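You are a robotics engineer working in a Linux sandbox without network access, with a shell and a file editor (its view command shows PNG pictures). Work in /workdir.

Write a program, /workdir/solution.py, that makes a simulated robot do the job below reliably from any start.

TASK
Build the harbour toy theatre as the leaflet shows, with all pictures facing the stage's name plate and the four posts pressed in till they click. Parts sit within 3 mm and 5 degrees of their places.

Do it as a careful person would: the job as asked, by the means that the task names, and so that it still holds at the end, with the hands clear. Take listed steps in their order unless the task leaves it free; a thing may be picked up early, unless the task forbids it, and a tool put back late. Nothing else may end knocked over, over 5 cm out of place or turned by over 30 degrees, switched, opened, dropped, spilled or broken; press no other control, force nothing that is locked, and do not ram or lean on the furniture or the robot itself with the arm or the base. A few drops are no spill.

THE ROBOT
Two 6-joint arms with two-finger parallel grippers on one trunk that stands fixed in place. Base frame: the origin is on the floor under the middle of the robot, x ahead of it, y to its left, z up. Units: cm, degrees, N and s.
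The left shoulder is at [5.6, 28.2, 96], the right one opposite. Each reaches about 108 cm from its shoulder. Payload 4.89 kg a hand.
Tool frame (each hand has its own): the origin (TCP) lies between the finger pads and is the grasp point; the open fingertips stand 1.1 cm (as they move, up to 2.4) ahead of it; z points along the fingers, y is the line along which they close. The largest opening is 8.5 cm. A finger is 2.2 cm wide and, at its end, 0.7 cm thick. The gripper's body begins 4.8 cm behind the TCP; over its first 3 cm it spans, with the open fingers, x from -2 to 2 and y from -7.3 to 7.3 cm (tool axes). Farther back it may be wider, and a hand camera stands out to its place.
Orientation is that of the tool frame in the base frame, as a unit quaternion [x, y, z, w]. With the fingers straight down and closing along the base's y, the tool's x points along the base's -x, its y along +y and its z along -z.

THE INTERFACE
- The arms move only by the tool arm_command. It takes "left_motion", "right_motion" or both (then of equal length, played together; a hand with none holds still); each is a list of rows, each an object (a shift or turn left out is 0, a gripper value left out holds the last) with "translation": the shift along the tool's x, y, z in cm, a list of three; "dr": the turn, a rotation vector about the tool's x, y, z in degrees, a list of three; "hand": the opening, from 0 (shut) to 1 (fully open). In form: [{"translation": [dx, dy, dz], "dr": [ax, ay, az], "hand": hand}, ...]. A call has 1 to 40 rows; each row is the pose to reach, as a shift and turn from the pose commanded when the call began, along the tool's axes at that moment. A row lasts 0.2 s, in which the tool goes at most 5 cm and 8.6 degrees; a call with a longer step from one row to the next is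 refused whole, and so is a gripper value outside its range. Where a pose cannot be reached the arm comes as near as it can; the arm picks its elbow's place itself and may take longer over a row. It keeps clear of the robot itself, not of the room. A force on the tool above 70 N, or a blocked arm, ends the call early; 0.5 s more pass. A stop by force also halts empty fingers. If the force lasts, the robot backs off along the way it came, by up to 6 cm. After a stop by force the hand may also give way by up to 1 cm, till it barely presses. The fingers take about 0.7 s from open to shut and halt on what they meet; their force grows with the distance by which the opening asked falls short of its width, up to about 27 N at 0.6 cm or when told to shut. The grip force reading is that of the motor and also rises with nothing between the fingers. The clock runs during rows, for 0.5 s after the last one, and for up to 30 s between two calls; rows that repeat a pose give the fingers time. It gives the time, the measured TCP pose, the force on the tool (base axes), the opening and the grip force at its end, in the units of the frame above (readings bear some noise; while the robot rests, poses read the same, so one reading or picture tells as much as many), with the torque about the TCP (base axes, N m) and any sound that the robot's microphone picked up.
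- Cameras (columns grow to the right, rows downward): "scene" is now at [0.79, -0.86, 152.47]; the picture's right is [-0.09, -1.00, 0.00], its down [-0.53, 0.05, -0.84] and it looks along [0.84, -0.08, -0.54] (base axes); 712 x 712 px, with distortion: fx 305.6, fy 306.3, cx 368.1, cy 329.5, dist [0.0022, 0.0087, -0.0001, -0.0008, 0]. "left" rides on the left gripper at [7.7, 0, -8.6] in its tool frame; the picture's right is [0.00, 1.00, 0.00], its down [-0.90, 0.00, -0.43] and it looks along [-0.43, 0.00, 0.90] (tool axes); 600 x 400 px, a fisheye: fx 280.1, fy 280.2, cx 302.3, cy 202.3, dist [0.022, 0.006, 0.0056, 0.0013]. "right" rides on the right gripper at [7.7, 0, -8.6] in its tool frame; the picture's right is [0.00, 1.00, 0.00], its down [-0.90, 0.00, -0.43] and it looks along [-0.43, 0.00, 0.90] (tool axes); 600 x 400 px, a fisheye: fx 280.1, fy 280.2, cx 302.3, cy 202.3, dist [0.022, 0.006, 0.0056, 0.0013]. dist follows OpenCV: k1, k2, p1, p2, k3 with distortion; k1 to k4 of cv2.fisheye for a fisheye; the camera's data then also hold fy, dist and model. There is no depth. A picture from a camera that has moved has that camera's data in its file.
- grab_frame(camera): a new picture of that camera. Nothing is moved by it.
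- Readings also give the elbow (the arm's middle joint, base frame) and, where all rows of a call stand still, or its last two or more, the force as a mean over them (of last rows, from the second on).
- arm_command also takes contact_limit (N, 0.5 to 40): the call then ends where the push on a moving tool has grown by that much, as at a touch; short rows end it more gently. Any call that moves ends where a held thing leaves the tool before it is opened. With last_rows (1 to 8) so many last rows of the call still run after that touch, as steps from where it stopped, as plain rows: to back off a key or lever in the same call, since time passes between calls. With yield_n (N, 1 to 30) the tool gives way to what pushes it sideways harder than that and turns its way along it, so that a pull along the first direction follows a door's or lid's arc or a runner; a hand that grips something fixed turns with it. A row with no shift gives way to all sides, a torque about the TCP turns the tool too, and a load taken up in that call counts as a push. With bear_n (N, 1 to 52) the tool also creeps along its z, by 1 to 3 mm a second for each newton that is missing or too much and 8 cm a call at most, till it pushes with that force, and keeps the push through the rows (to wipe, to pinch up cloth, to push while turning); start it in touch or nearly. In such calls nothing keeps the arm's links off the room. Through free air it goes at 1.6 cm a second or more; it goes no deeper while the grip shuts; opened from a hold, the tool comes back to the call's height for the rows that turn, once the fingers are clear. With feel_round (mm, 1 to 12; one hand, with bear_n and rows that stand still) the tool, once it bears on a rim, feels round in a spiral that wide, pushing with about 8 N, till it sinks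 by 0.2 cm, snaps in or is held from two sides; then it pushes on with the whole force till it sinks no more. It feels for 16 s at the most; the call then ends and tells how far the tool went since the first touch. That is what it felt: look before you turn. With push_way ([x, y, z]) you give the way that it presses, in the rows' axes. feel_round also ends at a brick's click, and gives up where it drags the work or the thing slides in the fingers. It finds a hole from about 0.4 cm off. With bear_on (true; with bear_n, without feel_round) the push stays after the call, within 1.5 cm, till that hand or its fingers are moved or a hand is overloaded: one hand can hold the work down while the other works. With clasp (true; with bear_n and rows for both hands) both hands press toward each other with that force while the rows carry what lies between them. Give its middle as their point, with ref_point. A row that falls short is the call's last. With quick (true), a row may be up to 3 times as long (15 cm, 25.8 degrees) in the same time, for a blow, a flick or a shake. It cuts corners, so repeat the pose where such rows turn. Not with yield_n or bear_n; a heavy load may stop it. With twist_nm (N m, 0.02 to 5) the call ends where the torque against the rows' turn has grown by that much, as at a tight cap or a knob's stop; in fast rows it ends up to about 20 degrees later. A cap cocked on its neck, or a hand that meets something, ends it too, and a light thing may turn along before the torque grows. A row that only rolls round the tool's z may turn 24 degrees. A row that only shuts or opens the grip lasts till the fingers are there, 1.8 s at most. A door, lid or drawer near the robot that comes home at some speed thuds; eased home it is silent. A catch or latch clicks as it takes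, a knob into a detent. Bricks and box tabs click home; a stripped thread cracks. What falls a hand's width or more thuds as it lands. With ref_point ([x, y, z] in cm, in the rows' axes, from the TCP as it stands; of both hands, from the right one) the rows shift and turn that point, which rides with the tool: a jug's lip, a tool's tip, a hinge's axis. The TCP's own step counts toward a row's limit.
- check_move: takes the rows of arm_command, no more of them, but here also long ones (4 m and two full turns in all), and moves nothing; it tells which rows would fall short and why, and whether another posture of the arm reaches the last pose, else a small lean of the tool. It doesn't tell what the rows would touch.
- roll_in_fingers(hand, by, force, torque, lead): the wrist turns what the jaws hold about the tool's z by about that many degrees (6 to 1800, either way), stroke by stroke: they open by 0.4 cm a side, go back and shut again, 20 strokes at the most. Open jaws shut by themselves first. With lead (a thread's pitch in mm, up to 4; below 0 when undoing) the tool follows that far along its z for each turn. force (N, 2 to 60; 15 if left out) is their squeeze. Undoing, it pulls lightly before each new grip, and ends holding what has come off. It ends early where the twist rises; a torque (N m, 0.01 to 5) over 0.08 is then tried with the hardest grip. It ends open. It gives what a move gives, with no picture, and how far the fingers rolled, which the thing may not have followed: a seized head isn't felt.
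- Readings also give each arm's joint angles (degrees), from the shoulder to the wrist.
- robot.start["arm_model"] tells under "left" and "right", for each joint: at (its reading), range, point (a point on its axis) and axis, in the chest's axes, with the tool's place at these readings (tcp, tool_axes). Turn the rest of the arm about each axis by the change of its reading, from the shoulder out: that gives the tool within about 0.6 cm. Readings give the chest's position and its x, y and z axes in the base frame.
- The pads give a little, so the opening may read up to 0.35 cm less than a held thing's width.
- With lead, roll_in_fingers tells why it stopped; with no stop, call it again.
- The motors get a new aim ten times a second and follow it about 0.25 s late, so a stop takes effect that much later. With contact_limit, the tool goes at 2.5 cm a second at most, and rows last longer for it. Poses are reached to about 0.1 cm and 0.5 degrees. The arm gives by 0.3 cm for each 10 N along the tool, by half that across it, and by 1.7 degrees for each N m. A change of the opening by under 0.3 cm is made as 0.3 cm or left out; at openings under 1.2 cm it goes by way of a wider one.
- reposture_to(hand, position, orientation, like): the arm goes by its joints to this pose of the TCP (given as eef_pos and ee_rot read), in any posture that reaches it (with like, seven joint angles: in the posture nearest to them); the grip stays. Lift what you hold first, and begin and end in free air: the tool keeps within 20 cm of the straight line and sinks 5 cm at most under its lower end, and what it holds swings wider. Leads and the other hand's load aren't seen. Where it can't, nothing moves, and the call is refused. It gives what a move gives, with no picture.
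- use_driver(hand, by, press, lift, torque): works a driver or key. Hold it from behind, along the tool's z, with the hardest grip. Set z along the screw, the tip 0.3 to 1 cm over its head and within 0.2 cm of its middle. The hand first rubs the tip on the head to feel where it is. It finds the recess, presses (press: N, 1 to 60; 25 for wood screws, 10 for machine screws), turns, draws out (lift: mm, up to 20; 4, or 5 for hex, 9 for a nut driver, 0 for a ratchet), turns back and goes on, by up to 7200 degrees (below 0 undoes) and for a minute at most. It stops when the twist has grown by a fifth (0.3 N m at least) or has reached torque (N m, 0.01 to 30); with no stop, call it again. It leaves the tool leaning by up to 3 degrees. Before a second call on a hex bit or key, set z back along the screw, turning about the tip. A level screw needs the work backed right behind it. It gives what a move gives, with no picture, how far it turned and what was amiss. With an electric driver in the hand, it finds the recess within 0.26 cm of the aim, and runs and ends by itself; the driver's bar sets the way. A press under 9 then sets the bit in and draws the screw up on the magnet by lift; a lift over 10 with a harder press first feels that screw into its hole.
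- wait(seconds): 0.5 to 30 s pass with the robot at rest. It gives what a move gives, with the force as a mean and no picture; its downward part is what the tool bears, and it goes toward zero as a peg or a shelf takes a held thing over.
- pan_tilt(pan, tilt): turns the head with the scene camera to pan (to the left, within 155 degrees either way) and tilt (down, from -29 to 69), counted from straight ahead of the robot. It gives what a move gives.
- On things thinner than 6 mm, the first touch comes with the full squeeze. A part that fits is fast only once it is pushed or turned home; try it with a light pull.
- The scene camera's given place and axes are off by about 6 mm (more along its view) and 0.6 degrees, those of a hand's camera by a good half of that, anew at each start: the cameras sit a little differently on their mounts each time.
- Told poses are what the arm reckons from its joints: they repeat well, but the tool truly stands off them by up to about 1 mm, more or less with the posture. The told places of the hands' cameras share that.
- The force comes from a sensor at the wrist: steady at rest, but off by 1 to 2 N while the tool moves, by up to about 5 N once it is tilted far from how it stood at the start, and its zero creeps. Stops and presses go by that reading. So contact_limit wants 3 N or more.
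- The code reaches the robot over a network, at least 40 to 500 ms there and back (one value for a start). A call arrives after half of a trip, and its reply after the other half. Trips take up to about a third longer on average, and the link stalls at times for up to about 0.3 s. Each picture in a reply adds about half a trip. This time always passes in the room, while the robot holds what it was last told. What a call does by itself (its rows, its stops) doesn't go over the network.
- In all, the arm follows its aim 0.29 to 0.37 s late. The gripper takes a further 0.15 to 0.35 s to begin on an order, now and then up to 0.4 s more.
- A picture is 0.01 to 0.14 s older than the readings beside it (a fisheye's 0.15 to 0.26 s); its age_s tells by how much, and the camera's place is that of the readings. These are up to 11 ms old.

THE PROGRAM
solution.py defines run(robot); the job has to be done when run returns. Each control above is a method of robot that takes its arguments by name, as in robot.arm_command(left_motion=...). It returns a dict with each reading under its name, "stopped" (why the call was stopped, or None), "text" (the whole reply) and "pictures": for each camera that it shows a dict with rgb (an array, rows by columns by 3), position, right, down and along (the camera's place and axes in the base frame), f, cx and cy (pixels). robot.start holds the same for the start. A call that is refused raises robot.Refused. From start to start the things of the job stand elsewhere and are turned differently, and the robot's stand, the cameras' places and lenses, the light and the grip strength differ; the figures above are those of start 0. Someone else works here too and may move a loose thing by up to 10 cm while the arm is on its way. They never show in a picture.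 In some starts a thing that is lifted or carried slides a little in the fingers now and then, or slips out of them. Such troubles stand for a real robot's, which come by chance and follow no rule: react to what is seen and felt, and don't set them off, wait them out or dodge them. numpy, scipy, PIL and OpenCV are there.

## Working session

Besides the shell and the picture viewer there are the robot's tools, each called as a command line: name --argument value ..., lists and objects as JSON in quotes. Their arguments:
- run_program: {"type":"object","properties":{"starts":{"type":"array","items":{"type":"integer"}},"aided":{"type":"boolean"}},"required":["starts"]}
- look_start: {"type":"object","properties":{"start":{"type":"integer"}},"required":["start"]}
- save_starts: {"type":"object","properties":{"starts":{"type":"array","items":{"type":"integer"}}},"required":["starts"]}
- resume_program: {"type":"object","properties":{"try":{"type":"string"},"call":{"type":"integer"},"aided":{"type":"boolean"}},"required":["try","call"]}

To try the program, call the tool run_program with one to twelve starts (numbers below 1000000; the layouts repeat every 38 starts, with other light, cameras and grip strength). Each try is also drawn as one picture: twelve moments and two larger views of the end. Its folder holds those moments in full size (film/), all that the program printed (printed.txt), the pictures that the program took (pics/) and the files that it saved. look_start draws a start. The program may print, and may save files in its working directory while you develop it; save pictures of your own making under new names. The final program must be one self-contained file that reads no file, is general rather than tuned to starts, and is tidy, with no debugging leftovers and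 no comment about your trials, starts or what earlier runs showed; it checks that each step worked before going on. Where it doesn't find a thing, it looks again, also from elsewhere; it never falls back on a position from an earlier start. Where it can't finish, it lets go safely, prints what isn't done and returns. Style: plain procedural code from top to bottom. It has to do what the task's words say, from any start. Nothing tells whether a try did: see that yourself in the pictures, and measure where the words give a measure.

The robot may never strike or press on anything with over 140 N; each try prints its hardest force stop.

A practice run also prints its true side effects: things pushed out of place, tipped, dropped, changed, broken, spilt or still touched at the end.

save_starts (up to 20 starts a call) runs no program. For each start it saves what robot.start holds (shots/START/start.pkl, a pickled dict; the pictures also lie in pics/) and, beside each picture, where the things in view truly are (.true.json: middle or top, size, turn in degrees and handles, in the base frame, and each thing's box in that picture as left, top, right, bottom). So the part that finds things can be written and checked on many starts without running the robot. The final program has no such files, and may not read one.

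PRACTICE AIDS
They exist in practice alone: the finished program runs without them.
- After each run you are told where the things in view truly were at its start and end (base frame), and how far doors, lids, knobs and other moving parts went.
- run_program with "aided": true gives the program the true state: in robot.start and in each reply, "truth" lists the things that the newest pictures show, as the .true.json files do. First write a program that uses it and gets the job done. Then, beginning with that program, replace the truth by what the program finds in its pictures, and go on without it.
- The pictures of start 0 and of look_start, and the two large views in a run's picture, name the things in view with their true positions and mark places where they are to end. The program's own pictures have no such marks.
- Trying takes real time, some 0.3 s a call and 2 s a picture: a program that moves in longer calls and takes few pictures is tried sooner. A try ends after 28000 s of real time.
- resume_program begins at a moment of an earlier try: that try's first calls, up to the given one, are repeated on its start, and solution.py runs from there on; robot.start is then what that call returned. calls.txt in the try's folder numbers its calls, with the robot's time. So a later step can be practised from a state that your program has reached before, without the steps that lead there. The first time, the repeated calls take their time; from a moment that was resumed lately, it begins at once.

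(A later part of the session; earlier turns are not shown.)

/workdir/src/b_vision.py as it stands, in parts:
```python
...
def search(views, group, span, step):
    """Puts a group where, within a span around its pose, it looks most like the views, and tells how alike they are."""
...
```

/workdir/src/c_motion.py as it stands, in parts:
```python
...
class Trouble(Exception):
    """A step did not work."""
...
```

run_program --starts '[0,1,3,4,5,6,7,8]' --aided true

```text
start 0: the program ran to its end; ended at 1086 s after 438 calls; force stops 0; side effects: none; picture: runs/018_start0/film.png
truly, at the start (base frame, cm): toy theatre stage middle [79.5, 1.3, 75.0], turned 172.0 degrees; low wave flat middle [80.9, 27.5, 76.8], turned -74.0 degrees; sailing boat flat middle [87.6, 29.4, 80.5], turned -74.0 degrees; high wave flat middle [77.5, 26.5, 78.0], turned -74.0 degrees; harbour houses flat middle [84.2, 28.5, 79.9], turned -74.0 degrees; lighthouse hill flat middle [91.0, 30.4, 81.7], turned -74.0 degrees; night sky flat middle [94.3, 31.4, 82.4], turned -74.0 degrees; blue side rail middle [81.9, -31.5, 74.8], turned -91.0 degrees; blue side rail middle [86.9, -35.5, 74.8], turned -89.0 degrees; plain back beam middle [91.9, -33.5, 74.8], turned -90.0 degrees; sunburst front beam middle [96.9, -33.5, 76.6], turned -90.0 degrees; red theatre post middle [76.5, -24.5, 83.7], turned -90.0 degrees; red theatre post middle [76.5, -30.5, 83.7], turned -90.0 degrees; red theatre post middle [76.5, -36.5, 83.7], turned -90.0 degrees; red theatre post middle [76.5, -42.5, 83.7], turned -90.0 degrees; scenery holder middle [85.9, 28.9, 74.9], turned -74.0 degrees
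truly, at the end (base frame, cm): toy theatre stage middle [64.2, -2.5, 75.0], turned 171.0 degrees; low wave flat middle [64.9, 2.7, 77.0], turned 172.0 degrees; sailing boat flat middle [64.6, 0.6, 80.7], turned 171.0 degrees; high wave flat middle [64.4, -1.5, 78.2], turned 172.0 degrees; harbour houses flat middle [64.1, -3.5, 80.1], turned 171.0 degrees; lighthouse hill flat middle [63.7, -5.6, 81.9], turned 172.0 degrees; night sky flat middle [63.4, -7.7, 82.6], turned 172.0 degrees; blue side rail middle [74.6, -4.1, 91.5], turned 81.0 degrees; blue side rail middle [53.8, -1.0, 91.5], turned 82.0 degrees; plain back beam middle [91.9, -33.5, 74.8], turned -90.0 degrees; sunburst front beam middle [96.9, -33.5, 76.6], turned -90.0 degrees; red theatre post middle [54.7, 4.8, 84.1], turned -9.0 degrees; red theatre post middle [52.9, -6.7, 84.1], turned -8.0 degrees; red theatre post middle [75.4, 1.7, 84.1], turned 171.0 degrees; red theatre post middle [73.7, -9.8, 84.1], turned -8.0 degrees; theatre frame tray middle [86.5, -33.5, 74.8], turned -90.0 degrees
[ 68] stage [ 64.52  -2.73  76.   171.45]
[435] Trouble("the sunburst beam isn't to be seen")

start 1: the program ran to its end; ended at 982 s after 432 calls; force stops 0; side effects: none; picture: runs/018_start1/film.png
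truly, at the start (base frame, cm): toy theatre stage middle [83.6, 2.4, 75.0], turned -175.0 degrees; low wave flat middle [80.2, 27.2, 76.8], turned -84.0 degrees; sailing boat flat middle [87.2, 27.9, 80.5], turned -84.0 degrees; high wave flat middle [76.7, 26.8, 78.0], turned -84.0 degrees; harbour houses flat middle [83.7, 27.5, 79.9], turned -84.0 degrees; lighthouse hill flat middle [90.6, 28.3, 81.7], turned -84.0 degrees; night sky flat middle [94.1, 28.7, 82.4], turned -84.0 degrees; blue side rail middle [81.7, -24.6, 74.8], turned -88.0 degrees; blue side rail middle [86.9, -28.3, 74.8], turned -86.0 degrees; plain back beam middle [91.8, -26.0, 74.8], turned -87.0 degrees; sunburst front beam middle [96.8, -25.7, 76.6], turned -87.0 degrees; red theatre post middle [75.9, -17.9, 83.7], turned -87.0 degrees; red theatre post middle [76.3, -23.9, 83.7], turned -87.0 degrees; red theatre post middle [76.6, -29.9, 83.7], turned -87.0 degrees; red theatre post middle [77.0, -35.9, 83.7], turned -87.0 degrees; theatre frame tray middle [86.4, -26.3, 74.8], turned -87.0 degrees
truly, at the end (base frame, cm): toy theatre stage middle [64.8, -2.6, 75.0], turned -175.0 degrees; low wave flat middle [64.3, 2.6, 77.0], turned -175.0 degrees; sailing boat flat middle [64.5, 0.5, 80.7], turned -175.0 degrees; high wave flat middle [64.8, -1.6, 78.2], turned -175.0 degrees; harbour houses flat middle [65.0, -3.7, 80.1], turned -175.0 degrees; lighthouse hill flat middle [65.0, -5.8, 81.9], turned -175.0 degrees; night sky flat middle [65.3, -7.9, 82.6], turned -175.0 degrees; blue side rail middle [75.3, -1.8, 91.5], turned 95.0 degrees; blue side rail middle [54.4, -3.6, 91.5], turned 95.0 degrees; plain back beam middle [91.8, -26.0, 74.8], turned -87.0 degrees;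 sunburst front beam middle [96.8, -25.7, 76.6], turned -87.0 degrees; red theatre post middle [53.9, 2.2, 84.1], turned 6.0 degrees; red theatre post middle [54.9, -9.3, 84.1], turned 5.0 degrees; red theatre post middle [74.8, 4.1, 84.1], turned 5.0 degrees; red theatre post middle [75.8, -7.5, 84.1], turned 5.0 degrees; theatre frame tray middle [86.4, -26.3, 74.8], turned -87.0 degrees
[ 67] stage [  64.73   -2.62   75.84 -175.  ]
[429] Trouble("the sunburst beam isn't to be seen")

start 3: the program ran to its end; ended at 1042 s after 466 calls; force stops 0; side effects: none; picture: runs/018_start3/film.png
truly, at the start (base frame, cm): toy theatre stage middle [77.8, -0.9, 75.0], turned 0.0 degrees; low wave flat middle [81.0, 33.6, 76.8], turned -115.0 degrees; sailing boat flat middle [87.4, 30.7, 80.5], turned -115.0 degrees; high wave flat middle [77.8, 35.1, 78.0], turned -115.0 degrees; harbour houses flat middle [84.2, 32.2, 79.9], turned -115.0 degrees; lighthouse hill flat middle [90.5, 29.2, 81.7], turned -115.0 degrees; night sky flat middle [93.7, 27.7, 82.4], turned -115.0 degrees; blue side rail middle [81.9, -26.5, 74.8], turned -91.0 degrees; blue side rail middle [86.9, -30.5, 74.8], turned -89.0 degrees; plain back beam middle [91.9, -28.5, 74.8], turned -90.0 degrees; sunburst front beam middle [96.9, -28.5, 76.6], turned -90.0 degrees; red theatre post middle [76.5, -19.5, 83.7], turned -90.0 degrees; red theatre post middle [76.5, -25.5, 83.7], turned -90.0 degrees; red theatre post middle [76.5, -31.5, 83.7], turned -90.0 degrees; red theatre post middle [76.5, -37.5, 83.7], turned -90.0 degrees
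truly, at the end (base frame, cm): toy theatre stage middle [64.8, -3.2, 75.0], turned -1.0 degrees; low wave flat middle [64.8, -8.4, 77.0], turned -1.0 degrees; sailing boat flat middle [64.8, -6.3, 80.7], turned -1.0 degrees; high wave flat middle [64.8, -4.2, 78.2], turned -1.0 degrees; harbour houses flat middle [64.8, -2.1, 80.1], turned -1.0 degrees; lighthouse hill flat middle [64.8, 0.0, 81.9], turned -1.0 degrees; night sky flat middle [64.9, 2.1, 82.6], turned -1.0 degrees; blue side rail middle [54.4, -3.1, 91.5], turned 89.0 degrees; blue side rail middle [75.4, -3.3, 91.5], turned 90.0 degrees; plain back beam middle [64.9, 2.7, 92.4], turned -1.0 degrees; sunburst front beam middle [64.8, -9.0, 94.2], turned -1.0 degrees; red theatre post middle [54.4, 2.8, 84.1], turned -1.0 degrees; red theatre post middle [54.2, -8.8, 84.1], turned -1.0 degrees; red theatre post middle [75.4, 2.5, 84.1], turned 7.0 degrees; red theatre post middle [75.2, -9.1, 84.1], turned 10.0 degrees
[ 68] stage [64.64 -3.02 75.87 -0.5 ]
[466] DONE

start 4: the program ran to its end; ended at 418 s after 204 calls; force stops 0; side effects: theatre cape is still touched; picture: runs/018_start4/film.png
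truly, at the start (base frame, cm): toy theatre stage middle [82.5, -3.3, 75.0], turned -174.0 degrees; low wave flat middle [80.2, 26.3, 76.8], turned -72.0 degrees; sailing boat flat middle [86.8, 28.4, 80.5], turned -72.0 degrees; high wave flat middle [76.8, 25.2, 78.0], turned -72.0 degrees; harbour houses flat middle [83.5, 27.3, 79.9], turned -72.0 degrees; lighthouse hill flat middle [90.2, 29.4, 81.7], turned -72.0 degrees; night sky flat middle [93.5, 30.5, 82.4], turned -72.0 degrees; blue side rail middle [81.9, -31.5, 74.8], turned -91.0 degrees; blue side rail middle [86.9, -35.5, 74.8], turned -89.0 degrees; plain back beam middle [91.9, -33.5, 74.8], turned -90.0 degrees; sunburst front beam middle [96.9, -33.5, 76.6], turned -90.0 degrees; red theatre post middle [76.5, -24.5, 83.7], turned -90.0 degrees; red theatre post middle [76.5, -30.5, 83.7], turned -90.0 degrees; red theatre post middle [76.5, -36.5, 83.7], turned -90.0 degrees; red theatre post middle [76.5, -42.5, 83.7], turned -90.0 degrees; theatre frame tray middle [86.5, -33.5, 74.8], turned -90.0 degrees
truly, at the end (base frame, cm): toy theatre stage middle [64.6, -10.4, 75.0], turned 177.0 degrees; low wave flat middle [64.8, -5.1, 77.0], turned 177.0 degrees; sailing boat flat middle [64.7, -7.6, 80.7], turned 177.0 degrees; high wave flat middle [64.7, -9.3, 78.2], turned 177.0 degrees; harbour houses flat middle [64.6, -11.7, 80.2], turned 177.0 degrees; lighthouse hill flat middle [64.6, -7.7, 87.6], turned 179.0 degrees; night sky flat middle [87.6, 28.9, 82.4], turned -71.0 degrees; blue side rail middle [81.9, -31.5, 74.8], turned -91.0 degrees; blue side rail middle [86.9, -35.5, 74.8], turned -89.0 degrees; plain back beam middle [91.9, -33.5, 74.8], turned -90.0 degrees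; sunburst front beam middle [96.9, -33.5, 76.6], turned -90.0 degrees; red theatre post middle [76.5, -24.5, 83.7], turned -90.0 degrees; red theatre post middle [76.5, -30.5, 83.7], turned -90.0 degrees; red theatre post middle [76.5, -36.5, 83.7], turned -90.0 degrees; red theatre post middle [76.5, -42.5, 83.7], turned -90.0 degrees; theatre frame tray middle [86.5, -33.5, 74.8], turned -90.0 degrees
[ 69] stage [  64.72   -2.8    75.97 -175.58]
[201] Trouble("the left arm fell short of [ 70. -10.  92.]: stopped in row 4 (left hand): the force on the tool changed by as much as was asked; the commanded pose now lies on the row's line, as far along a

start 5: the program ran to its end; ended at 811 s after 372 calls; force stops 0; side effects: none; picture: runs/018_start5/film.png
truly, at the start (base frame, cm): toy theatre stage middle [85.1, 4.8, 75.0], turned 18.0 degrees; low wave flat middle [81.0, 30.8, 76.8], turned -95.0 degrees; sailing boat flat middle [87.9, 30.1, 80.5], turned -95.0 degrees; high wave flat middle [77.5, 31.1, 78.0], turned -95.0 degrees; harbour houses flat middle [84.4, 30.4, 79.9], turned -95.0 degrees; lighthouse hill flat middle [91.4, 29.8, 81.7], turned -95.0 degrees; night sky flat middle [94.9, 29.4, 82.4], turned -95.0 degrees; blue side rail middle [80.8, -29.1, 74.8], turned 94.0 degrees; blue side rail middle [86.9, -25.5, 74.8], turned -89.0 degrees; plain back beam middle [91.9, -23.5, 74.8], turned -90.0 degrees; sunburst front beam middle [96.9, -23.5, 76.6], turned -90.0 degrees; red theatre post middle [76.5, -14.5, 83.7], turned -90.0 degrees; red theatre post middle [76.5, -20.5, 83.7], turned -90.0 degrees; red theatre post middle [76.5, -26.5, 83.7], turned -90.0 degrees; red theatre post middle [76.5, -32.5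, 83.7], turned -90.0 degrees; theatre frame tray middle [86.5, -23.5, 74.8], turned -90.0 degrees
truly, at the end (base frame, cm): toy theatre stage middle [63.9, -0.4, 75.0], turned 17.0 degrees; low wave flat middle [65.5, -5.4, 77.0], turned 17.0 degrees; sailing boat flat middle [64.9, -3.4, 80.7], turned 17.0 degrees; high wave flat middle [64.3, -1.4, 78.2], turned 17.0 degrees; harbour houses flat middle [63.6, 0.6, 80.1], turned 17.0 degrees; lighthouse hill flat middle [63.0, 2.6, 81.9], turned 17.0 degrees; night sky flat middle [62.4, 4.6, 82.6], turned 17.0 degrees; blue side rail middle [66.9, -10.0, 75.0], turned -158.0 degrees; blue side rail middle [86.9, -25.5, 74.8], turned -89.0 degrees; plain back beam middle [91.9, -23.5, 74.8], turned -90.0 degrees; sunburst front beam middle [96.9, -23.5, 76.6], turned -90.0 degrees; red theatre post middle [52.2, 2.2, 84.1], turned 17.0 degrees; red theatre post middle [72.3, 8.2, 84.1], turned 17.0 degrees; red theatre post middle [55.5, -8.9, 84.1], turned 16.0 degrees; red theatre post middle [75.6, -2.9, 84.1], turned 17.0 degrees; theatre frame tray middle [86.5, -23.5, 74.8], turned -90.0 degrees
[ 68] stage [63.87 -0.42 76.02 16.76]
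[369] Trouble('the right arm fell short of [54. -3. 97.]: stopped in row 20 (right hand): the held thing left the tool; the commanded pose is now the measured one')

start 6: the program ran to its end; ended at 1098 s after 489 calls; force stops 0; side effects: none; picture: runs/018_start6/film.png
truly, at the start (base frame, cm): toy theatre stage middle [88.0, -4.8, 75.0], turned -18.0 degrees; low wave flat middle [80.3, 19.5, 76.8], turned -90.0 degrees; sailing boat flat middle [87.3, 19.5, 80.5], turned -90.0 degrees; high wave flat middle [76.8, 19.5, 78.0], turned -90.0 degrees; harbour houses flat middle [83.8, 19.5, 79.9], turned -90.0 degrees; lighthouse hill flat middle [90.8, 19.5, 81.7], turned -90.0 degrees; night sky flat middle [94.3, 19.5, 82.4], turned -90.0 degrees; blue side rail middle [81.5, -30.6, 74.8], turned -92.0 degrees; blue side rail middle [86.8, -37.8, 74.8], turned -85.0 degrees; plain back beam middle [91.7, -35.4, 74.8], turned -86.0 degrees; sunburst front beam middle [96.7, -35.0, 76.6], turned -86.0 degrees; red theatre post middle [75.6, -27.6, 83.7], turned -86.0 degrees; red theatre post middle [76.1, -33.6, 83.7], turned -86.0 degrees; red theatre post middle [76.5, -39.5, 83.7], turned -86.0 degrees; red theatre post middle [77.0, -45.5, 83.7], turned -86.0 degrees; theatre frame tray middle [86.3, -35.8, 74.8], turned -86.0 degrees
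truly, at the end (base frame, cm): toy theatre stage middle [64.9, -3.0, 75.0], turned -18.0 degrees; low wave flat middle [63.2, -8.0, 77.0], turned -18.0 degrees; sailing boat flat middle [63.8, -6.0, 80.7], turned -18.0 degrees; high wave flat middle [64.5, -4.0, 78.2], turned -18.0 degrees; harbour houses flat middle [65.1, -2.0, 80.1], turned -18.0 degrees; lighthouse hill flat middle [65.9, 0.0, 81.9], turned -18.0 degrees; night sky flat middle [66.4, 2.0, 82.6], turned -18.0 degrees; blue side rail middle [54.9, 0.2, 91.5], turned 72.0 degrees; blue side rail middle [74.9, -6.3, 91.5], turned 72.0 degrees; plain back beam middle [91.7, -35.4, 74.8], turned -86.0 degrees; sunburst front beam middle [96.7, -35.0, 76.6], turned -86.0 degrees; red theatre post middle [56.7, 5.8, 84.1], turned -16.0 degrees; red theatre post middle [53.1, -5.3, 84.1], turned -19.0 degrees; red theatre post middle [76.6, -0.7, 84.1], turned 164.0 degrees; red theatre post middle [73.0, -11.8, 84.1], turned 161.0 degrees; theatre frame tray middle [86.3, -35.8, 74.8], turned -86.0 degrees
[ 68] stage [ 64.28  -2.73  75.96 -18.6 ]
[486] Trouble("the sunburst beam isn't to be seen")

start 7: the program ran to its end; ended at 1003 s after 480 calls; force stops 0; side effects: none; picture: runs/018_start7/film.png
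truly, at the start (base frame, cm): toy theatre stage middle [82.6, -5.9, 75.0], turned 15.0 degrees; low wave flat middle [84.8, 19.8, 76.8], turned -81.0 degrees; sailing boat flat middle [91.8, 20.9, 80.5], turned -81.0 degrees; high wave flat middle [81.4, 19.3, 78.0], turned -81.0 degrees; harbour houses flat middle [88.3, 20.3, 79.9], turned -81.0 degrees; lighthouse hill flat middle [95.2, 21.4, 81.7], turned -81.0 degrees; night sky flat middle [98.7, 22.0, 82.4], turned -81.0 degrees; blue side rail middle [86.9, -36.5, 74.8], turned -91.0 degrees; blue side rail middle [91.9, -40.5, 74.8], turned -89.0 degrees; plain back beam middle [96.9, -38.5, 74.8], turned -90.0 degrees; sunburst front beam middle [101.9, -38.5, 76.6], turned -90.0 degrees; red theatre post middle [81.5, -29.5, 83.7], turned -90.0 degrees; red theatre post middle [81.5, -35.5, 83.7], turned -90.0 degrees; red theatre post middle [81.5, -41.5, 83.7], turned -90.0 degrees; red theatre post middle [81.5, -47.5, 83.7], turned -90.0 degrees; scenery holder middle [90.0, 20.6, 74.9], turned -81.0 degrees
truly, at the end (base frame, cm): toy theatre stage middle [65.2, -3.4, 75.0], turned 15.0 degrees; low wave flat middle [66.6, -8.4, 77.0], turned 15.0 degrees; sailing boat flat middle [65.9, -6.4, 80.7], turned 15.0 degrees; high wave flat middle [65.5, -4.3, 78.2], turned 15.0 degrees; harbour houses flat middle [64.9, -2.3, 80.1], turned 15.0 degrees; lighthouse hill flat middle [64.4, -0.3, 81.9], turned 15.0 degrees; night sky flat middle [63.9, 1.7, 82.6], turned 15.0 degrees; blue side rail middle [55.1, -6.0, 91.5], turned 105.0 degrees; blue side rail middle [75.3, -0.8, 91.5], turned 105.0 degrees; plain back beam middle [63.7, 2.3, 92.4], turned 15.0 degrees; sunburst front beam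 middle [66.6, -9.0, 94.2], turned 15.0 degrees; red theatre post middle [53.6, -0.4, 84.1], turned 15.0 degrees; red theatre post middle [73.9, 4.9, 84.1], turned 14.0 degrees; red theatre post middle [56.5, -11.6, 84.1], turned 15.0 degrees; red theatre post middle [76.8, -6.3, 84.1], turned 15.0 degrees
[ 69] stage [64.95 -3.38 76.04 14.65]
[480] DONE

start 8: the program ran to its end; ended at 316 s after 141 calls; force stops 0; side effects: none; picture: runs/018_start8/film.png
truly, at the start (base frame, cm): toy theatre stage middle [77.2, -4.3, 75.0], turned -173.0 degrees; low wave flat middle [80.8, 30.3, 76.8], turned -103.0 degrees; sailing boat flat middle [87.6, 28.7, 80.5], turned -103.0 degrees; high wave flat middle [77.4, 31.1, 78.0], turned -103.0 degrees; harbour houses flat middle [84.2, 29.5, 79.9], turned -103.0 degrees; lighthouse hill flat middle [91.0, 27.9, 81.7], turned -103.0 degrees; night sky flat middle [94.4, 27.1, 82.4], turned -103.0 degrees; blue side rail middle [81.9, -31.5, 74.8], turned -91.0 degrees; blue side rail middle [86.9, -35.5, 74.8], turned -89.0 degrees; plain back beam middle [93.3, -32.1, 74.8], turned -90.0 degrees; sunburst front beam middle [96.9, -33.5, 76.6], turned -90.0 degrees; red theatre post middle [76.5, -24.5, 83.7], turned -90.0 degrees; red theatre post middle [76.5, -30.5, 83.7], turned -90.0 degrees; red theatre post middle [76.5, -36.5, 83.7], turned -90.0 degrees; red theatre post middle [76.5, -42.5, 83.7], turned -90.0 degrees; scenery holder middle [85.9, 29.1, 74.9], turned -103.0 degrees
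truly, at the end (base frame, cm): toy theatre stage middle [64.8, -2.7, 75.0], turned -174.0 degrees; low wave flat middle [64.2, 2.5, 77.0], turned -174.0 degrees; sailing boat flat middle [64.4, 0.4, 80.7], turned -174.0 degrees; high wave flat middle [67.8, 15.2, 74.2], turned -140.0 degrees; harbour houses flat middle [84.2, 29.5, 79.9], turned -103.0 degrees; lighthouse hill flat middle [91.0, 27.9, 81.7], turned -103.0 degrees; night sky flat middle [94.4, 27.1, 82.4], turned -103.0 degrees; blue side rail middle [81.9, -31.5, 74.8], turned -91.0 degrees; blue side rail middle [86.9, -35.5, 74.8], turned -89.0 degrees; plain back beam middle [93.3, -32.1, 74.8], turned -90.0 degrees; sunburst front beam middle [96.9, -33.5, 76.6], turned -90.0 degrees; red theatre post middle [76.5, -24.5, 83.7], turned -90.0 degrees; red theatre post middle [76.5, -30.5, 83.7], turned -90.0 degrees; red theatre post middle [76.5, -36.5, 83.7], turned -90.0 degrees; red theatre post middle [76.5, -42.5, 83.7], turned -90.0 degrees; theatre frame tray middle [86.5, -33.5, 74.8], turned -90.0 degrees
[ 68] stage [  64.7    -2.98   76.11 -174.24]
[138] Trouble('the left arm fell short of [64. -2. 95.]: stopped in row 10 (left hand): the held thing left the tool; the commanded pose is now the measured one')
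```

```bash
cd /workdir; grep -H plate_contrast runs/018_*/log.txt; grep -H "TRUTHMOVE" runs/018_*/log.txt | cut -c6-150 | awk '{k=$1; c[k]++; if(c[k]<=0) print}' ; for s in 5 8; do echo == $s; grep -vE "align|search" runs/018_start$s/log.txt | cut -c1-260 | grep -B14 -m1 "left the tool"; tail -4 runs/018_start$s/log.txt | cut -c1-200; done; echo == 4;  grep -vE "align|search" runs/018_start4/log.txt | cut -c1-220 | tail -62 | head -48
```

```text
runs/018_start0/log.txt:[ 66] plate_contrast (0.01, 66)
runs/018_start1/log.txt:[ 65] plate_contrast (0.31, 65)
runs/018_start3/log.txt:[ 66] plate_contrast (0.241, 66)
runs/018_start4/log.txt:[ 67] plate_contrast (0.287, 67)
runs/018_start5/log.txt:[ 66] plate_contrast (0.003, 66)
runs/018_start6/log.txt:[ 66] plate_contrast (0.302, 66)
runs/018_start7/log.txt:[ 67] plate_contrast (0.003, 67)
runs/018_start8/log.txt:[ 66] plate_contrast (0.303, 66)
== 5
[  1] TRUTHMOVE red theatre post [76.5, -32.5, 83.7] -90.0 0 by 6.0
[  1] arm_command l {} [42.0, 55.97, 104.97] F [-0.17, -0.08, -0.05] w 8.52  
[  2] arm_command r {} [42.02, -56.01, 104.94] F [-0.36, -0.67, 0.05] w 8.52  
[  3] pan_tilt l {'pan': 0, 'tilt': 42} [42.01, 55.97, 104.97] F [-0.1, -0.1, 0.0] w 8.52  
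[  5] arm_command r {} [83.52, -24.29, 97.09] F [-0.26, -0.48, 0.58] w 8.52  
[  7] arm_command r {} [42.0, -56.14, 104.99] F [-0.36, -0.7, 0.25] w 8.52  
[  8] arm_command l {} [82.94, 29.85, 97.03] F [-0.6, -0.1, 0.23] w 8.52  
[ 10] arm_command l {} [82.26, 5.22, 98.7] F [0.0, 0.24, 0.31] w 8.52  
[ 11] work_spot [63. -1.]
[ 12] arm_command l {} [83.13, 3.97, 97.02] F [-0.56, 0.23, 0.57] w 8.52  
[ 13] arm_command l {} [83.15, 4.03, 81.12] F [-0.27, 0.12, 0.34] w 8.52  
[ 15] arm_command l {'contact_limit': 8} [83.19, 4.02, 77.08] F [-0.1, 0.2, 1.4] w 8.52 stopped in row 3 (left hand): the force on the tool changed by as much as w 
[ 16] TRUTHMOVE toy theatre stage [63.9, -0.4, 75.0] 17.0 0 by 21.8
[ 16] arm_command l {} [61.33, -1.54, 76.98] F [6.0, 2.1, 14.4] w 8.68  
[ 17] arm_command l {} [60.97, -1.52, 80.96] F [-0.3, 0.1, 0.1] w 8.52 stopped in row 3 (left hand): the held thing left the tool; the commanded p 
<run_path>.Trouble: the right arm fell short of [54. -3. 97.]: stopped in row 20 (right hand): the held thing left the tool; the commanded pose is now the measured one

[369] Trouble('the right arm fell short of [54. -3. 97.]: stopped in row 20 (right hand): the held thing left the tool; the commanded pose is now the measured one')
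[370] TRUTHMOVE blue side rail [66.8, -9.9, 75.0] -158.0 86 by 5.3
== 8
[  1] TRUTHMOVE red theatre post [76.5, -42.5, 83.7] -90.0 0 by 6.0
[  1] arm_command l {} [41.96, 55.99, 105.03] F [0.29, 0.07, 0.2] w 8.52  
[  2] arm_command r {} [42.02, -56.02, 105.05] F [-0.29, 0.78, -0.66] w 8.52  
[  3] pan_tilt l {'pan': 0, 'tilt': 42} [41.97, 55.99, 105.03] F [0.3, -0.2, 0.4] w 8.52  
[  5] arm_command r {} [84.38, -32.23, 96.95] F [0.29, 0.74, 0.35] w 8.52  
[  7] arm_command r {} [41.92, -55.79, 105.01] F [0.15, 0.42, -0.23] w 8.52  
[  8] arm_command l {} [84.43, 30.82, 97.02] F [0.47, 0.09, 0.97] w 8.52  
[ 10] arm_command l {} [75.83, -1.93, 98.47] F [0.24, 0.27, 0.97] w 8.52  
[ 11] work_spot [64. -3.]
[ 12] arm_command l {} [75.2, -4.27, 97.03] F [-0.1, 0.5, 0.67] w 8.52  
[ 13] arm_command l {} [75.3, -4.19, 81.03] F [0.24, 0.45, 0.93] w 8.52  
[ 15] arm_command l {'contact_limit': 8} [75.18, -4.24, 77.09] F [0.6, 1.1, 1.9] w 8.52 stopped in row 3 (left hand): the force on the tool changed by as much as w 
[ 16] TRUTHMOVE toy theatre stage [64.8, -2.8, 75.0] -175.0 0 by 12.5
[ 16] arm_command l {} [62.32, -2.82, 77.05] F [6.7, -1.1, 11.2] w 8.64  
[ 17] arm_command l {} [62.09, -2.71, 81.05] F [-0.4, 0.0, 0.9] w 8.52 stopped in row 3 (left hand): the held thing left the tool; the commanded p 
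    raise Trouble(f"the {side} arm fell short of {target[:3, 3].round()}: {readings['stopped']}")
<run_path>.Trouble: the left arm fell short of [64. -2. 95.]: stopped in row 10 (left hand): the held thing left the tool; the commanded pose is now the measured one

[138] Trouble('the left arm fell short of [64. -2. 95.]: stopped in row 10 (left hand): the held thing left the tool; the commanded pose is now the measured one')
== 4
[174] measure ('MEAS', 'harbour houses', 'off', ([ 0.02,  0.03,  1.97,  0.05,  0.65, -0.07]), 'inhand', ([-0.08, -0.05, -0.04,  0.01,  0.71, -0.  ]))
[175] arm_command l {} [62.93, -4.01, 86.03] F [-0.87, -0.74, 0.03] w 0.4  
[176] arm_command l {} [62.96, -4.0, 85.24] F [-1.07, -0.16, 0.09] w 0.4  
[176] start_in (True, 'harbour houses', 'off', ([-0.04,  0.06,  0.75,  0.03,  0.19, -0.07]), 'F', [-1.07, -0.16, 0.09])
[177] arm_command l {} [62.94, -4.01, 84.52] F [-1.88, -0.2, 4.76] w 0.4  
[178] arm_command l {} [62.94, -4.0, 84.52] F [-1.1, -0.39, 3.2] w 0.4  
[180] measure ('MEAS', 'harbour houses', 'off', ([-0.09,  0.03,  0.02,  0.06,  0.83, -0.06]), 'inhand', ([-0.15, -0.07, -0.05,  0.01,  1.23, -0.01]))
[180] push_home (True, 'harbour houses', 'off', ([-0.09,  0.03,  0.02,  0.06,  0.83, -0.06]), 'F', [-1.1, -0.39, 3.2])
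[181] arm_command l {} [62.96, -3.97, 84.45] F [-0.74, -0.67, 0.76] w 1.4  
[182] arm_command l {} [62.94, -3.98, 89.44] F [-1.09, -0.72, -0.27] w 1.4  
[184] PLACED harbour houses
[184] CHECKPOINT 4_pull_holder time 379.6 cpu 30
[184] CHECKPOINT 5_set_flat time 379.6 cpu 30
[185] arm_command l {} [62.89, -3.94, 97.01] F [-0.88, -0.72, -0.14] w 1.4  
[186] arm_command l {} [88.62, 34.85, 98.03] F [-0.75, -0.82, 0.01] w 1.4  
[188] arm_command l {'contact_limit': 10} [88.46, 34.9, 92.45] F [-0.55, -0.52, 0.19] w 1.4  
[190] arm_command l {} [88.44, 35.04, 92.24] F [-0.65, -0.76, 0.16] w 1.4  
[191] arm_command l {'contact_limit': 8} [88.41, 35.0, 88.31] F [-0.54, -0.73, 0.31] w 1.4  
[192] arm_command l {} [88.4, 35.0, 88.31] F [-0.66, -0.7, 0.36] w 0.4  
[193] arm_command r {} [69.16, -23.83, 99.31] F [-1.38, 0.21, 0.81] w 8.52  
[194] arm_command l {} [88.42, 35.03, 90.28] F [-0.73, -0.42, -0.41] w 0.4  
[195] arm_command l {} [88.39, 35.02, 91.15] F [-0.73, -0.65, -0.56] w 0.4  
[196] TRUTHMOVE lighthouse hill flat [78.8, 26.1, 83.1] -72.0 2 by 12.1
[196] TRUTHMOVE scenery holder [79.7, 26.2, 74.9] -71.0 0 by 5.8
[196] arm_command l {} [76.97, 31.36, 91.31] F [0.32, -0.29, 2.11] w 0.4  
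[197] arm_command l {} [76.92, 31.37, 101.73] F [-0.73, -0.42, -0.43] w 0.4  
[198] TRUTHMOVE toy theatre stage [64.7, -6.9, 75.0] 178.0 0 by 4.1
[198] TRUTHMOVE low wave flat [64.9, -1.6, 77.0] 178.0 0 by 4.1
[198] TRUTHMOVE sailing boat flat [64.8, -4.2, 80.7] 178.0 5 by 5.0
[198] TRUTHMOVE high wave flat [64.8, -5.9, 78.2] 178.0 1 by 4.3
[198] TRUTHMOVE harbour houses flat [64.7, -8.0, 80.2] 178.0 0 by 4.2
[198] TRUTHMOVE lighthouse hill flat [65.9, -5.0, 92.9] -177.0 8 by 34.3
[198] arm_command l {} [70.87, -5.37, 101.82] F [-0.16, 1.97, -0.22] w 0.48  
[200] measure ('MEAS', 'lighthouse hill', 'off', ([-2.55, -4.55, 11.19, -0.72,  6.16,  6.55]), 'inhand', ([-2.22, -0.02, -2.14,  0.  ,  6.54, -0.  ]))
[201] TRUTHMOVE toy theatre stage [64.6, -10.4, 75.0] 177.0 0 by 3.5
[201] TRUTHMOVE low wave flat [64.8, -5.1, 77.0] 177.0 1 by 3.6
[201] TRUTHMOVE sailing boat flat [64.7, -7.6, 80.7] 177.0 4 by 3.5
[201] TRUTHMOVE high wave flat [64.7, -9.4, 78.2] 177.0 0 by 3.6
[201] TRUTHMOVE harbour houses flat [64.6, -11.7, 80.2] 177.0 3 by 3.9
[201] TRUTHMOVE lighthouse hill flat [64.6, -7.7, 87.5] 179.0 5 by 6.5
[201] arm_command l {'contact_limit': 10} [70.27, -8.44, 95.96] F [-0.7, 0.8, -0.5] w 0.48 stopped in row 4 (left hand): the force on the tool changed by as much as w 
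[201] Traceback (most recent call last):
  File "solution.py", line 1162, in run
    checkpoint(f'{i}_{f.__name__}',i); f(*a)
                                       ~^^^^
  File "solution.py", line 1013, in set_flat
    install("left", flat, 1.5)
    ~~~~~~~^^^^^^^^^^^^^^^^^^^
```

```bash
cd /workdir && for s in 5 8; do echo == $s; grep -vE "align|search" runs/018_start$s/log.txt | cut -c1-260 | grep -B14 -m1 "Traceback"; done; tail -8 runs/018_start8/calls.txt | cut -c1-300; for s in 0 1 6; do echo == $s; grep -B12 -m1 Traceback runs/018_start$s/log.txt | cut -c1-150 | grep sunb; done; grep -h TRUTHMOVE runs/018_start*/log.txt | grep -E "stage|holder|tray" | cut -c1-100
```

```text
== 5
[355] CHECKPOINT 13_set_bar time 771.0 cpu 58
[356] arm_command r {} [75.48, -3.06, 97.05] F [-0.55, -1.35, 0.55] w 2.64  
[357] arm_command r {} [81.65, -21.39, 97.9] F [-1.58, -1.07, 0.72] w 3.45  
[359] arm_command r {} [80.75, -29.01, 97.99] F [-0.43, -0.93, 0.34] w 3.45  
[361] arm_command r {'contact_limit': 10} [80.55, -28.98, 79.13] F [-0.78, -1.2, 0.74] w 3.45  
[363] arm_command r {} [80.65, -29.11, 78.66] F [-0.36, -0.62, -0.07] w 3.45  
[364] arm_command r {'contact_limit': 8} [80.68, -29.12, 77.25] F [-0.53, -1.49, 3.26] w 3.45 stopped in row 4 (right hand): the force on the tool changed by as much as  
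[365] arm_command r {} [80.67, -29.12, 77.28] F [-0.5, -1.41, 0.88] w 2.0  
[366] arm_command l {} [60.17, 13.87, 99.35] F [0.42, 0.93, -3.2] w 8.52  
[367] arm_command r {} [80.63, -29.09, 79.24] F [-0.32, -1.46, 0.3] w 2.0  
[368] TRUTHMOVE blue side rail [80.7, -29.1, 94.5] 94.0 0 by 17.7
[368] arm_command r {} [80.6, -29.09, 96.92] F [-0.79, -1.57, 0.36] w 2.0  
[369] TRUTHMOVE blue side rail [67.0, -10.4, 75.2] -155.0 133 by 38.3
[369] arm_command r {} [67.25, -16.28, 96.82] F [0.1, -1.7, 0.2] w 0.0 stopped in row 20 (right hand): the held thing left the tool; the commanded heard: thud
[369] Traceback (most recent call last):
== 8
[125] arm_command l {} [66.82, 0.57, 97.02] F [0.15, 0.35, -0.21] w 1.39  
[126] arm_command l {} [77.26, 30.29, 97.95] F [0.34, 0.16, -0.1] w 1.39  
[128] arm_command l {'contact_limit': 10} [77.19, 30.26, 84.67] F [-0.48, 0.23, 0.13] w 1.39  
[130] arm_command l {} [77.19, 30.25, 84.4] F [0.23, 0.73, -0.13] w 1.39  
[131] arm_command l {'contact_limit': 8} [77.2, 30.32, 81.51] F [0.12, 0.54, 0.71] w 1.39  
[132] arm_command l {} [77.2, 30.32, 81.52] F [0.19, 0.54, 0.76] w 0.41  
[133] arm_command r {} [63.97, -20.34, 99.36] F [-2.09, -0.13, 1.61] w 8.52  
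[134] arm_command l {} [77.2, 30.31, 83.46] F [-0.17, 0.6, -0.35] w 0.41  
[135] arm_command l {} [77.21, 30.3, 84.33] F [-0.17, 0.09, -0.36] w 0.41  
[136] TRUTHMOVE high wave flat [65.6, 33.9, 80.9] -103.0 1 by 12.1
[136] arm_command l {} [65.48, 33.09, 84.37] F [0.14, 0.09, 0.13] w 0.41  
[137] arm_command l {} [65.51, 33.11, 94.87] F [0.38, 0.21, -0.11] w 0.41  
[138] TRUTHMOVE high wave flat [67.8, 15.2, 74.2] -140.0 90 by 34.4
[138] arm_command l {} [64.45, 9.28, 94.85] F [0.4, 1.4, 0.7] w 0.0 stopped in row 10 (left hand): the held thing left the tool; the commanded  heard: thud
[138] Traceback (most recent call last):
134 306.0 s arm_command
135 307.6 s arm_command
136 310.1 s arm_command
137 312.4 s arm_command
138 314.9 s arm_command
139 315.2 s grab_frame
140 315.5 s grab_frame
141 315.8 s grab_frame
== 0
[433] align ([433], [('sunburst beam', ([ 96.94, -33.55,  74.5 , -89.88,  -0.01,  -0.05]))], ([0.3]))
[433] search ('sunburst beam', 0.89, ([ 96.92, -33.56,  74.52, -89.73,   0.  ,  -0.03]))
[433] search ('sunburst beam', 0.89, ([ 96.92, -33.56,  74.52, -89.73,   0.  ,  -0.03]))
[433] align ([433], [('sunburst beam', ([ 96.94, -33.55,  74.5 , -89.88,  -0.01,  -0.05]))], ([0.3]))
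[433] align ([433], [('sunburst beam', ([ 96.94, -33.55,  74.5 , -89.88,  -0.01,  -0.05]))], ([0.3]))
== 1
[426] search ('sunburst beam', 0.81, ([ 96.83, -25.64,  74.4 , -86.62,  -0.15,  -0.27]))
[426] search ('sunburst beam', 0.81, ([ 96.83, -25.64,  74.4 , -86.62,  -0.15,  -0.27]))
[426] align ([426], [('sunburst beam', ([ 96.84, -25.67,  74.4 , -86.68,  -0.15,  -0.29]))], ([0.29]))
[426] align ([426], [('sunburst beam', ([ 96.84, -25.67,  74.4 , -86.68,  -0.15,  -0.29]))], ([0.29]))
== 6
[484] align ([484], [('sunburst beam', ([ 96.63, -34.85,  74.48, -85.86,  -0.03,   0.1 ]))], ([0.17]))
[484] search ('sunburst beam', 0.83, ([ 96.63, -34.85,  74.49, -85.92,  -0.04,   0.1 ]))
[484] search ('sunburst beam', 0.83, ([ 96.63, -34.85,  74.49, -85.92,  -0.04,   0.1 ]))
[484] align ([484], [('sunburst beam', ([ 96.63, -34.85,  74.48, -85.86,  -0.03,   0.1 ]))], ([0.17]))
[484] align ([484], [('sunburst beam', ([ 96.63, -34.85,  74.48, -85.86,  -0.03,   0.1 ]))], ([0.17]))
[ 16] TRUTHMOVE toy theatre stage [64.6, -2.7, 75.0] 171.0 0 by 15.4
[ 16] TRUTHMOVE toy theatre stage [64.8, -2.6, 75.0] -175.0 0 by 19.5
[ 16] TRUTHMOVE toy theatre stage [64.5, -2.8, 75.0] -1.0 0 by 13.4
[ 16] TRUTHMOVE toy theatre stage [64.7, -2.8, 75.0] -176.0 0 by 17.8
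[196] TRUTHMOVE scenery holder [79.7, 26.2, 74.9] -71.0 0 by 5.8
[198] TRUTHMOVE toy theatre stage [64.7, -6.9, 75.0] 178.0 0 by 4.1
[201] TRUTHMOVE toy theatre stage [64.6, -10.4, 75.0] 177.0 0 by 3.5
[ 16] TRUTHMOVE toy theatre stage [63.9, -0.4, 75.0] 17.0 0 by 21.8
[ 16] TRUTHMOVE toy theatre stage [64.3, -2.8, 75.0] -18.0 0 by 23.8
[213] TRUTHMOVE scenery holder [83.3, 19.9, 74.9] -90.0 0 by 2.1
[280] TRUTHMOVE scenery holder [85.3, 19.5, 74.9] -90.0 0 by 2.0
[ 16] TRUTHMOVE toy theatre stage [64.9, -3.3, 75.0] 14.0 0 by 17.9
[190] TRUTHMOVE scenery holder [84.1, 21.6, 74.9] -81.0 0 by 6.0
[257] TRUTHMOVE scenery holder [89.9, 20.5, 74.9] -81.0 0 by 5.9
[ 16] TRUTHMOVE toy theatre stage [64.8, -2.8, 75.0] -175.0 0 by 12.5
```

View /workdir/runs/018_start8/film.png

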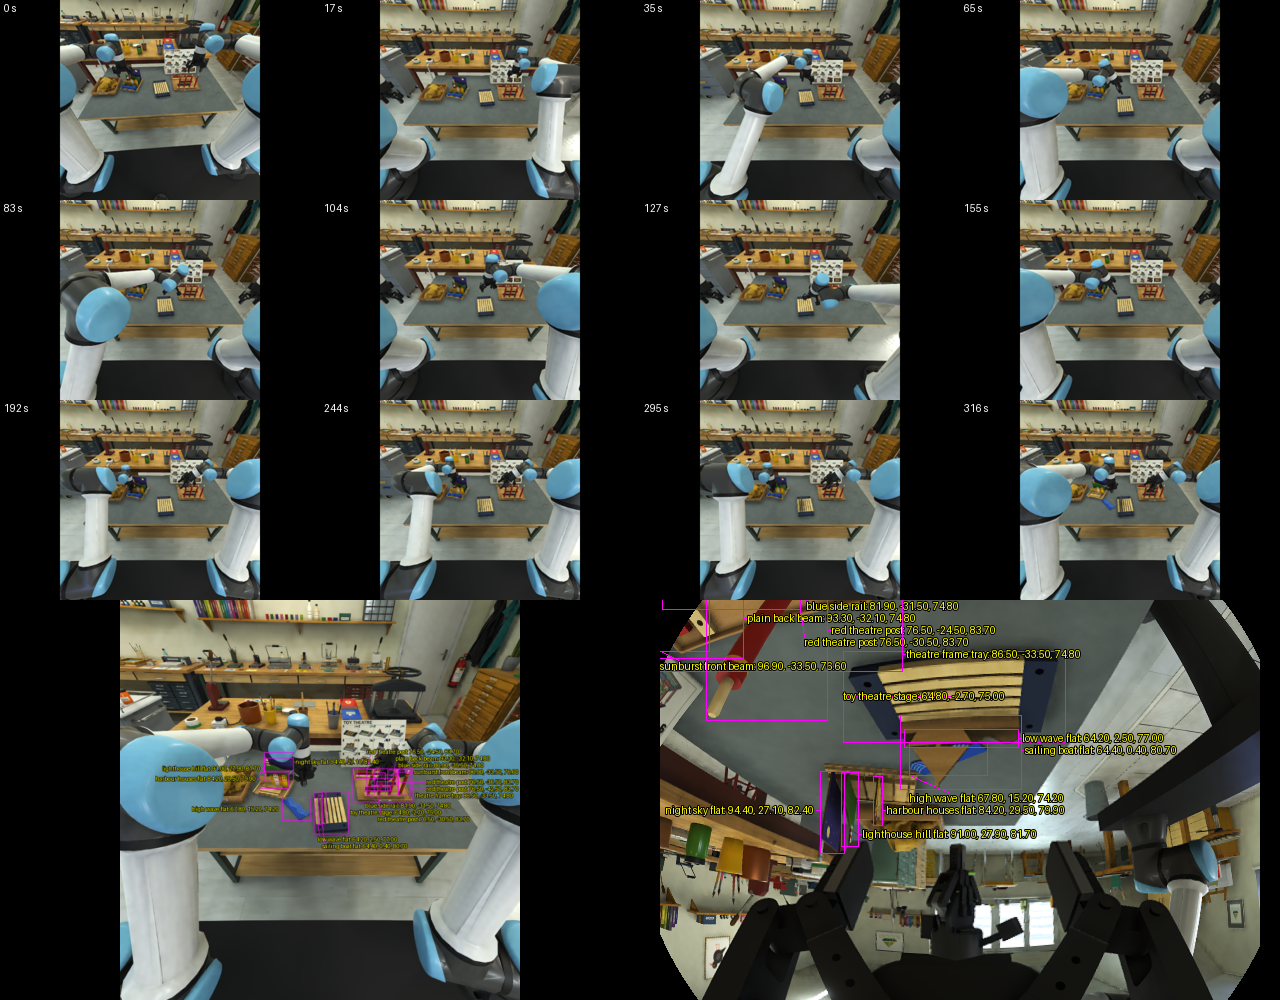

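```bash
cd /workdir && cat > dev/rep.py <<'EOF'
import sys,re,glob,numpy as np
np.set_printoptions(suppress=True,precision=2,linewidth=200)
for f in sorted(glob.glob(f'runs/{sys.argv[1]}_*/log.txt'),key=lambda f:int(re.search(r'start(\d+)',f)[1])):
    print(f); seen={}; tries={}
    for l in open(f):
        m=re.search(r"\[\s*(\d+)\] measure \('MEAS', '(.*?)', 'off', \(\[(.*?)\]\), 'inhand', \(\[(.*?)\]\)",l)
        if m:
            ih=np.array(m[4].split(','),float); p=seen.get(m[2],np.zeros(6)); seen[m[2]]=ih
            if np.abs(ih-p)[[0,2]].max()>.45 or abs(ih-p)[4]>2: print('  ',m[1],m[2],'inhand',ih,'off',m[3])
        m=re.search(r"\] (start_in|push_home) \((\w+), '(.*?)'",l)
        if m and m[2]=='False': print('  ',l.strip()[:150])
        if 'stopped in' in l and 'left the tool' in l and 'w 8.5' not in l or 'thud' in l or 'Trouble(' in l and l[0]=='[': print('  ',l.strip()[:170])
EOF
python3 dev/rep.py 018; grep -h "heard: snap" -B1 runs/018_*/log.txt | grep -oE "F \[.*" | awk '{printf "%s%s ", $4, (NF>6?"S|":"")}'
```

```text
runs/018_start0/log.txt
   121 sailing boat inhand [ 0.53  0.06  0.14 -0.   -4.5   0.01] off  0.07,  0.05,  0.51, -0.24, -3.99, -0.53
   [121] push_home (False, 'sailing boat', 'off', ([ 0.07,  0.05,  0.51, -0.24, -3.99, -0.53]), 'F', [2.21, -0.42, 3.56])
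   [435] Trouble("the sunburst beam isn't to be seen")
runs/018_start1/log.txt
   230 night sky inhand [ 0.07 -0.   -0.76  0.   -0.01  0.01] off  0.05,  0.01,  1.16,  0.07,  0.09, -0.01
   235 night sky inhand [ 0.1  -0.04  0.02  0.01 -0.01  0.  ] off  0.06,  0.01,  0.49,  0.06, -0.53,  0.03
   [429] Trouble("the sunburst beam isn't to be seen")
runs/018_start3/log.txt
   170 harbour houses inhand [ 0.42 -0.01 -0.82 -0.   -3.29  0.01] off  0.43, -0.07, 12.33, -0.18, -3.51, -0.35
   199 lighthouse hill inhand [-0.69  0.02 -0.47 -0.    3.94 -0.  ] off -0.57,  0.06, 12.73,  0.05,  4.02,  0.19
runs/018_start4/log.txt
   84 low wave inhand [-0.26 -0.04 -0.51  0.    4.58 -0.  ] off -0.2 ,  0.03,  7.77, -0.24,  4.27,  0.06
   200 lighthouse hill inhand [-2.22 -0.02 -2.14  0.    6.54 -0.  ] off -2.55, -4.55, 11.19, -0.72,  6.16,  6.55
   [201] Trouble("the left arm fell short of [ 70. -10.  92.]: stopped in row 4 (left hand): the force on the tool changed by as much as was asked; the commanded pose now li
runs/018_start5/log.txt
   83 low wave inhand [ 0.04  0.06 -0.33 -0.    2.57 -0.01] off 0.07, 0.01, 7.78, 0.21, 2.26, 0.36
   169 harbour houses inhand [ 0.44  0.   -0.9  -0.   -3.46  0.01] off  0.53,  0.01, 12.4 , -0.04, -3.66, -0.04
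   [369] arm_command r {} [67.25, -16.28, 96.82] F [0.1, -1.7, 0.2] w 0.0 stopped in row 20 (right hand): the held thing left the tool; the commanded heard: thud
   <run_path>.Trouble: the right arm fell short of [54. -3. 97.]: stopped in row 20 (right hand): the held thing left the tool; the commanded pose is now the measured one
   [369] Trouble('the right arm fell short of [54. -3. 97.]: stopped in row 20 (right hand): the held thing left the tool; the commanded pose is now the measured one')
runs/018_start6/log.txt
   144 high wave inhand [-0.23  0.02 -0.53 -0.    2.83 -0.  ] off -0.22,  0.06,  1.61,  0.3 ,  2.76,  0.1 
   150 high wave inhand [ 0.08  0.12 -0.19 -0.01 -1.36 -0.02] off  0.21,  0.1 ,  0.57, -0.16, -4.28,  0.04
   [150] push_home (False, 'high wave', 'off', ([ 0.21,  0.1 ,  0.57, -0.16, -4.28,  0.04]), 'F', [-2.4, 1.32, 2.94])
   156 high wave inhand [-0.19 -0.01 -0.49  0.    2.34  0.01] off -0.29,  0.01,  1.63,  0.2 ,  3.69, -0.49
   162 high wave inhand [ 0.14  0.13 -0.17 -0.01 -1.93 -0.02] off  0.21,  0.1 ,  0.58, -0.36, -4.15,  0.05
   [162] push_home (False, 'high wave', 'off', ([ 0.21,  0.1 ,  0.58, -0.36, -4.15,  0.05]), 'F', [-1.98, 0.9, 1.78])
   168 high wave inhand [-0.14  0.03 -0.51 -0.    1.83  0.  ] off -0.2 ,  0.07,  1.61,  0.42,  3.21,  0.05
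   [336] start_in (False, 'post 2', 'off', ([ 0.24,  0.07,  1.32,  0.04, -0.48, -0.  ]), 'F', [0.65, -0.13, 13.26])
   [486] Trouble("the sunburst beam isn't to be seen")
runs/018_start7/log.txt
runs/018_start8/log.txt
   [138] arm_command l {} [64.45, 9.28, 94.85] F [0.4, 1.4, 0.7] w 0.0 stopped in row 10 (left hand): the held thing left the tool; the commanded  heard: thud
   <run_path>.Trouble: the left arm fell short of [64. -2. 95.]: stopped in row 10 (left hand): the held thing left the tool; the commanded pose is now the measured one
   [138] Trouble('the left arm fell short of [64. -2. 95.]: stopped in row 10 (left hand): the held thing left the tool; the commanded pose is now the measured one')
9.21] 13.74]S| 9.2] 14.53]S| 13.55] 17.19]S| 13.29] 17.13]S| 7.42] 12.38]S| 16.12] 20.91]S| 12.72] 16.23]S| 20.16] 23.14]S| 20.49] 24.0]S| 9.26] 13.68]S| 16.63] 20.65]S| 13.12] 17.54]S| 9.49] 14.87]S| 8.02] 12.0]S| 9.81]S| 11.54] 15.91]S| 19.37] 19.83]S| 11.91] 16.67]S| 18.47] 21.98]S| 7.48] 11.11]S| 14.54] 18.39]S| 6.12] 9.18]S| 17.31] 17.04]S| 6.63] 11.13]S| 
```

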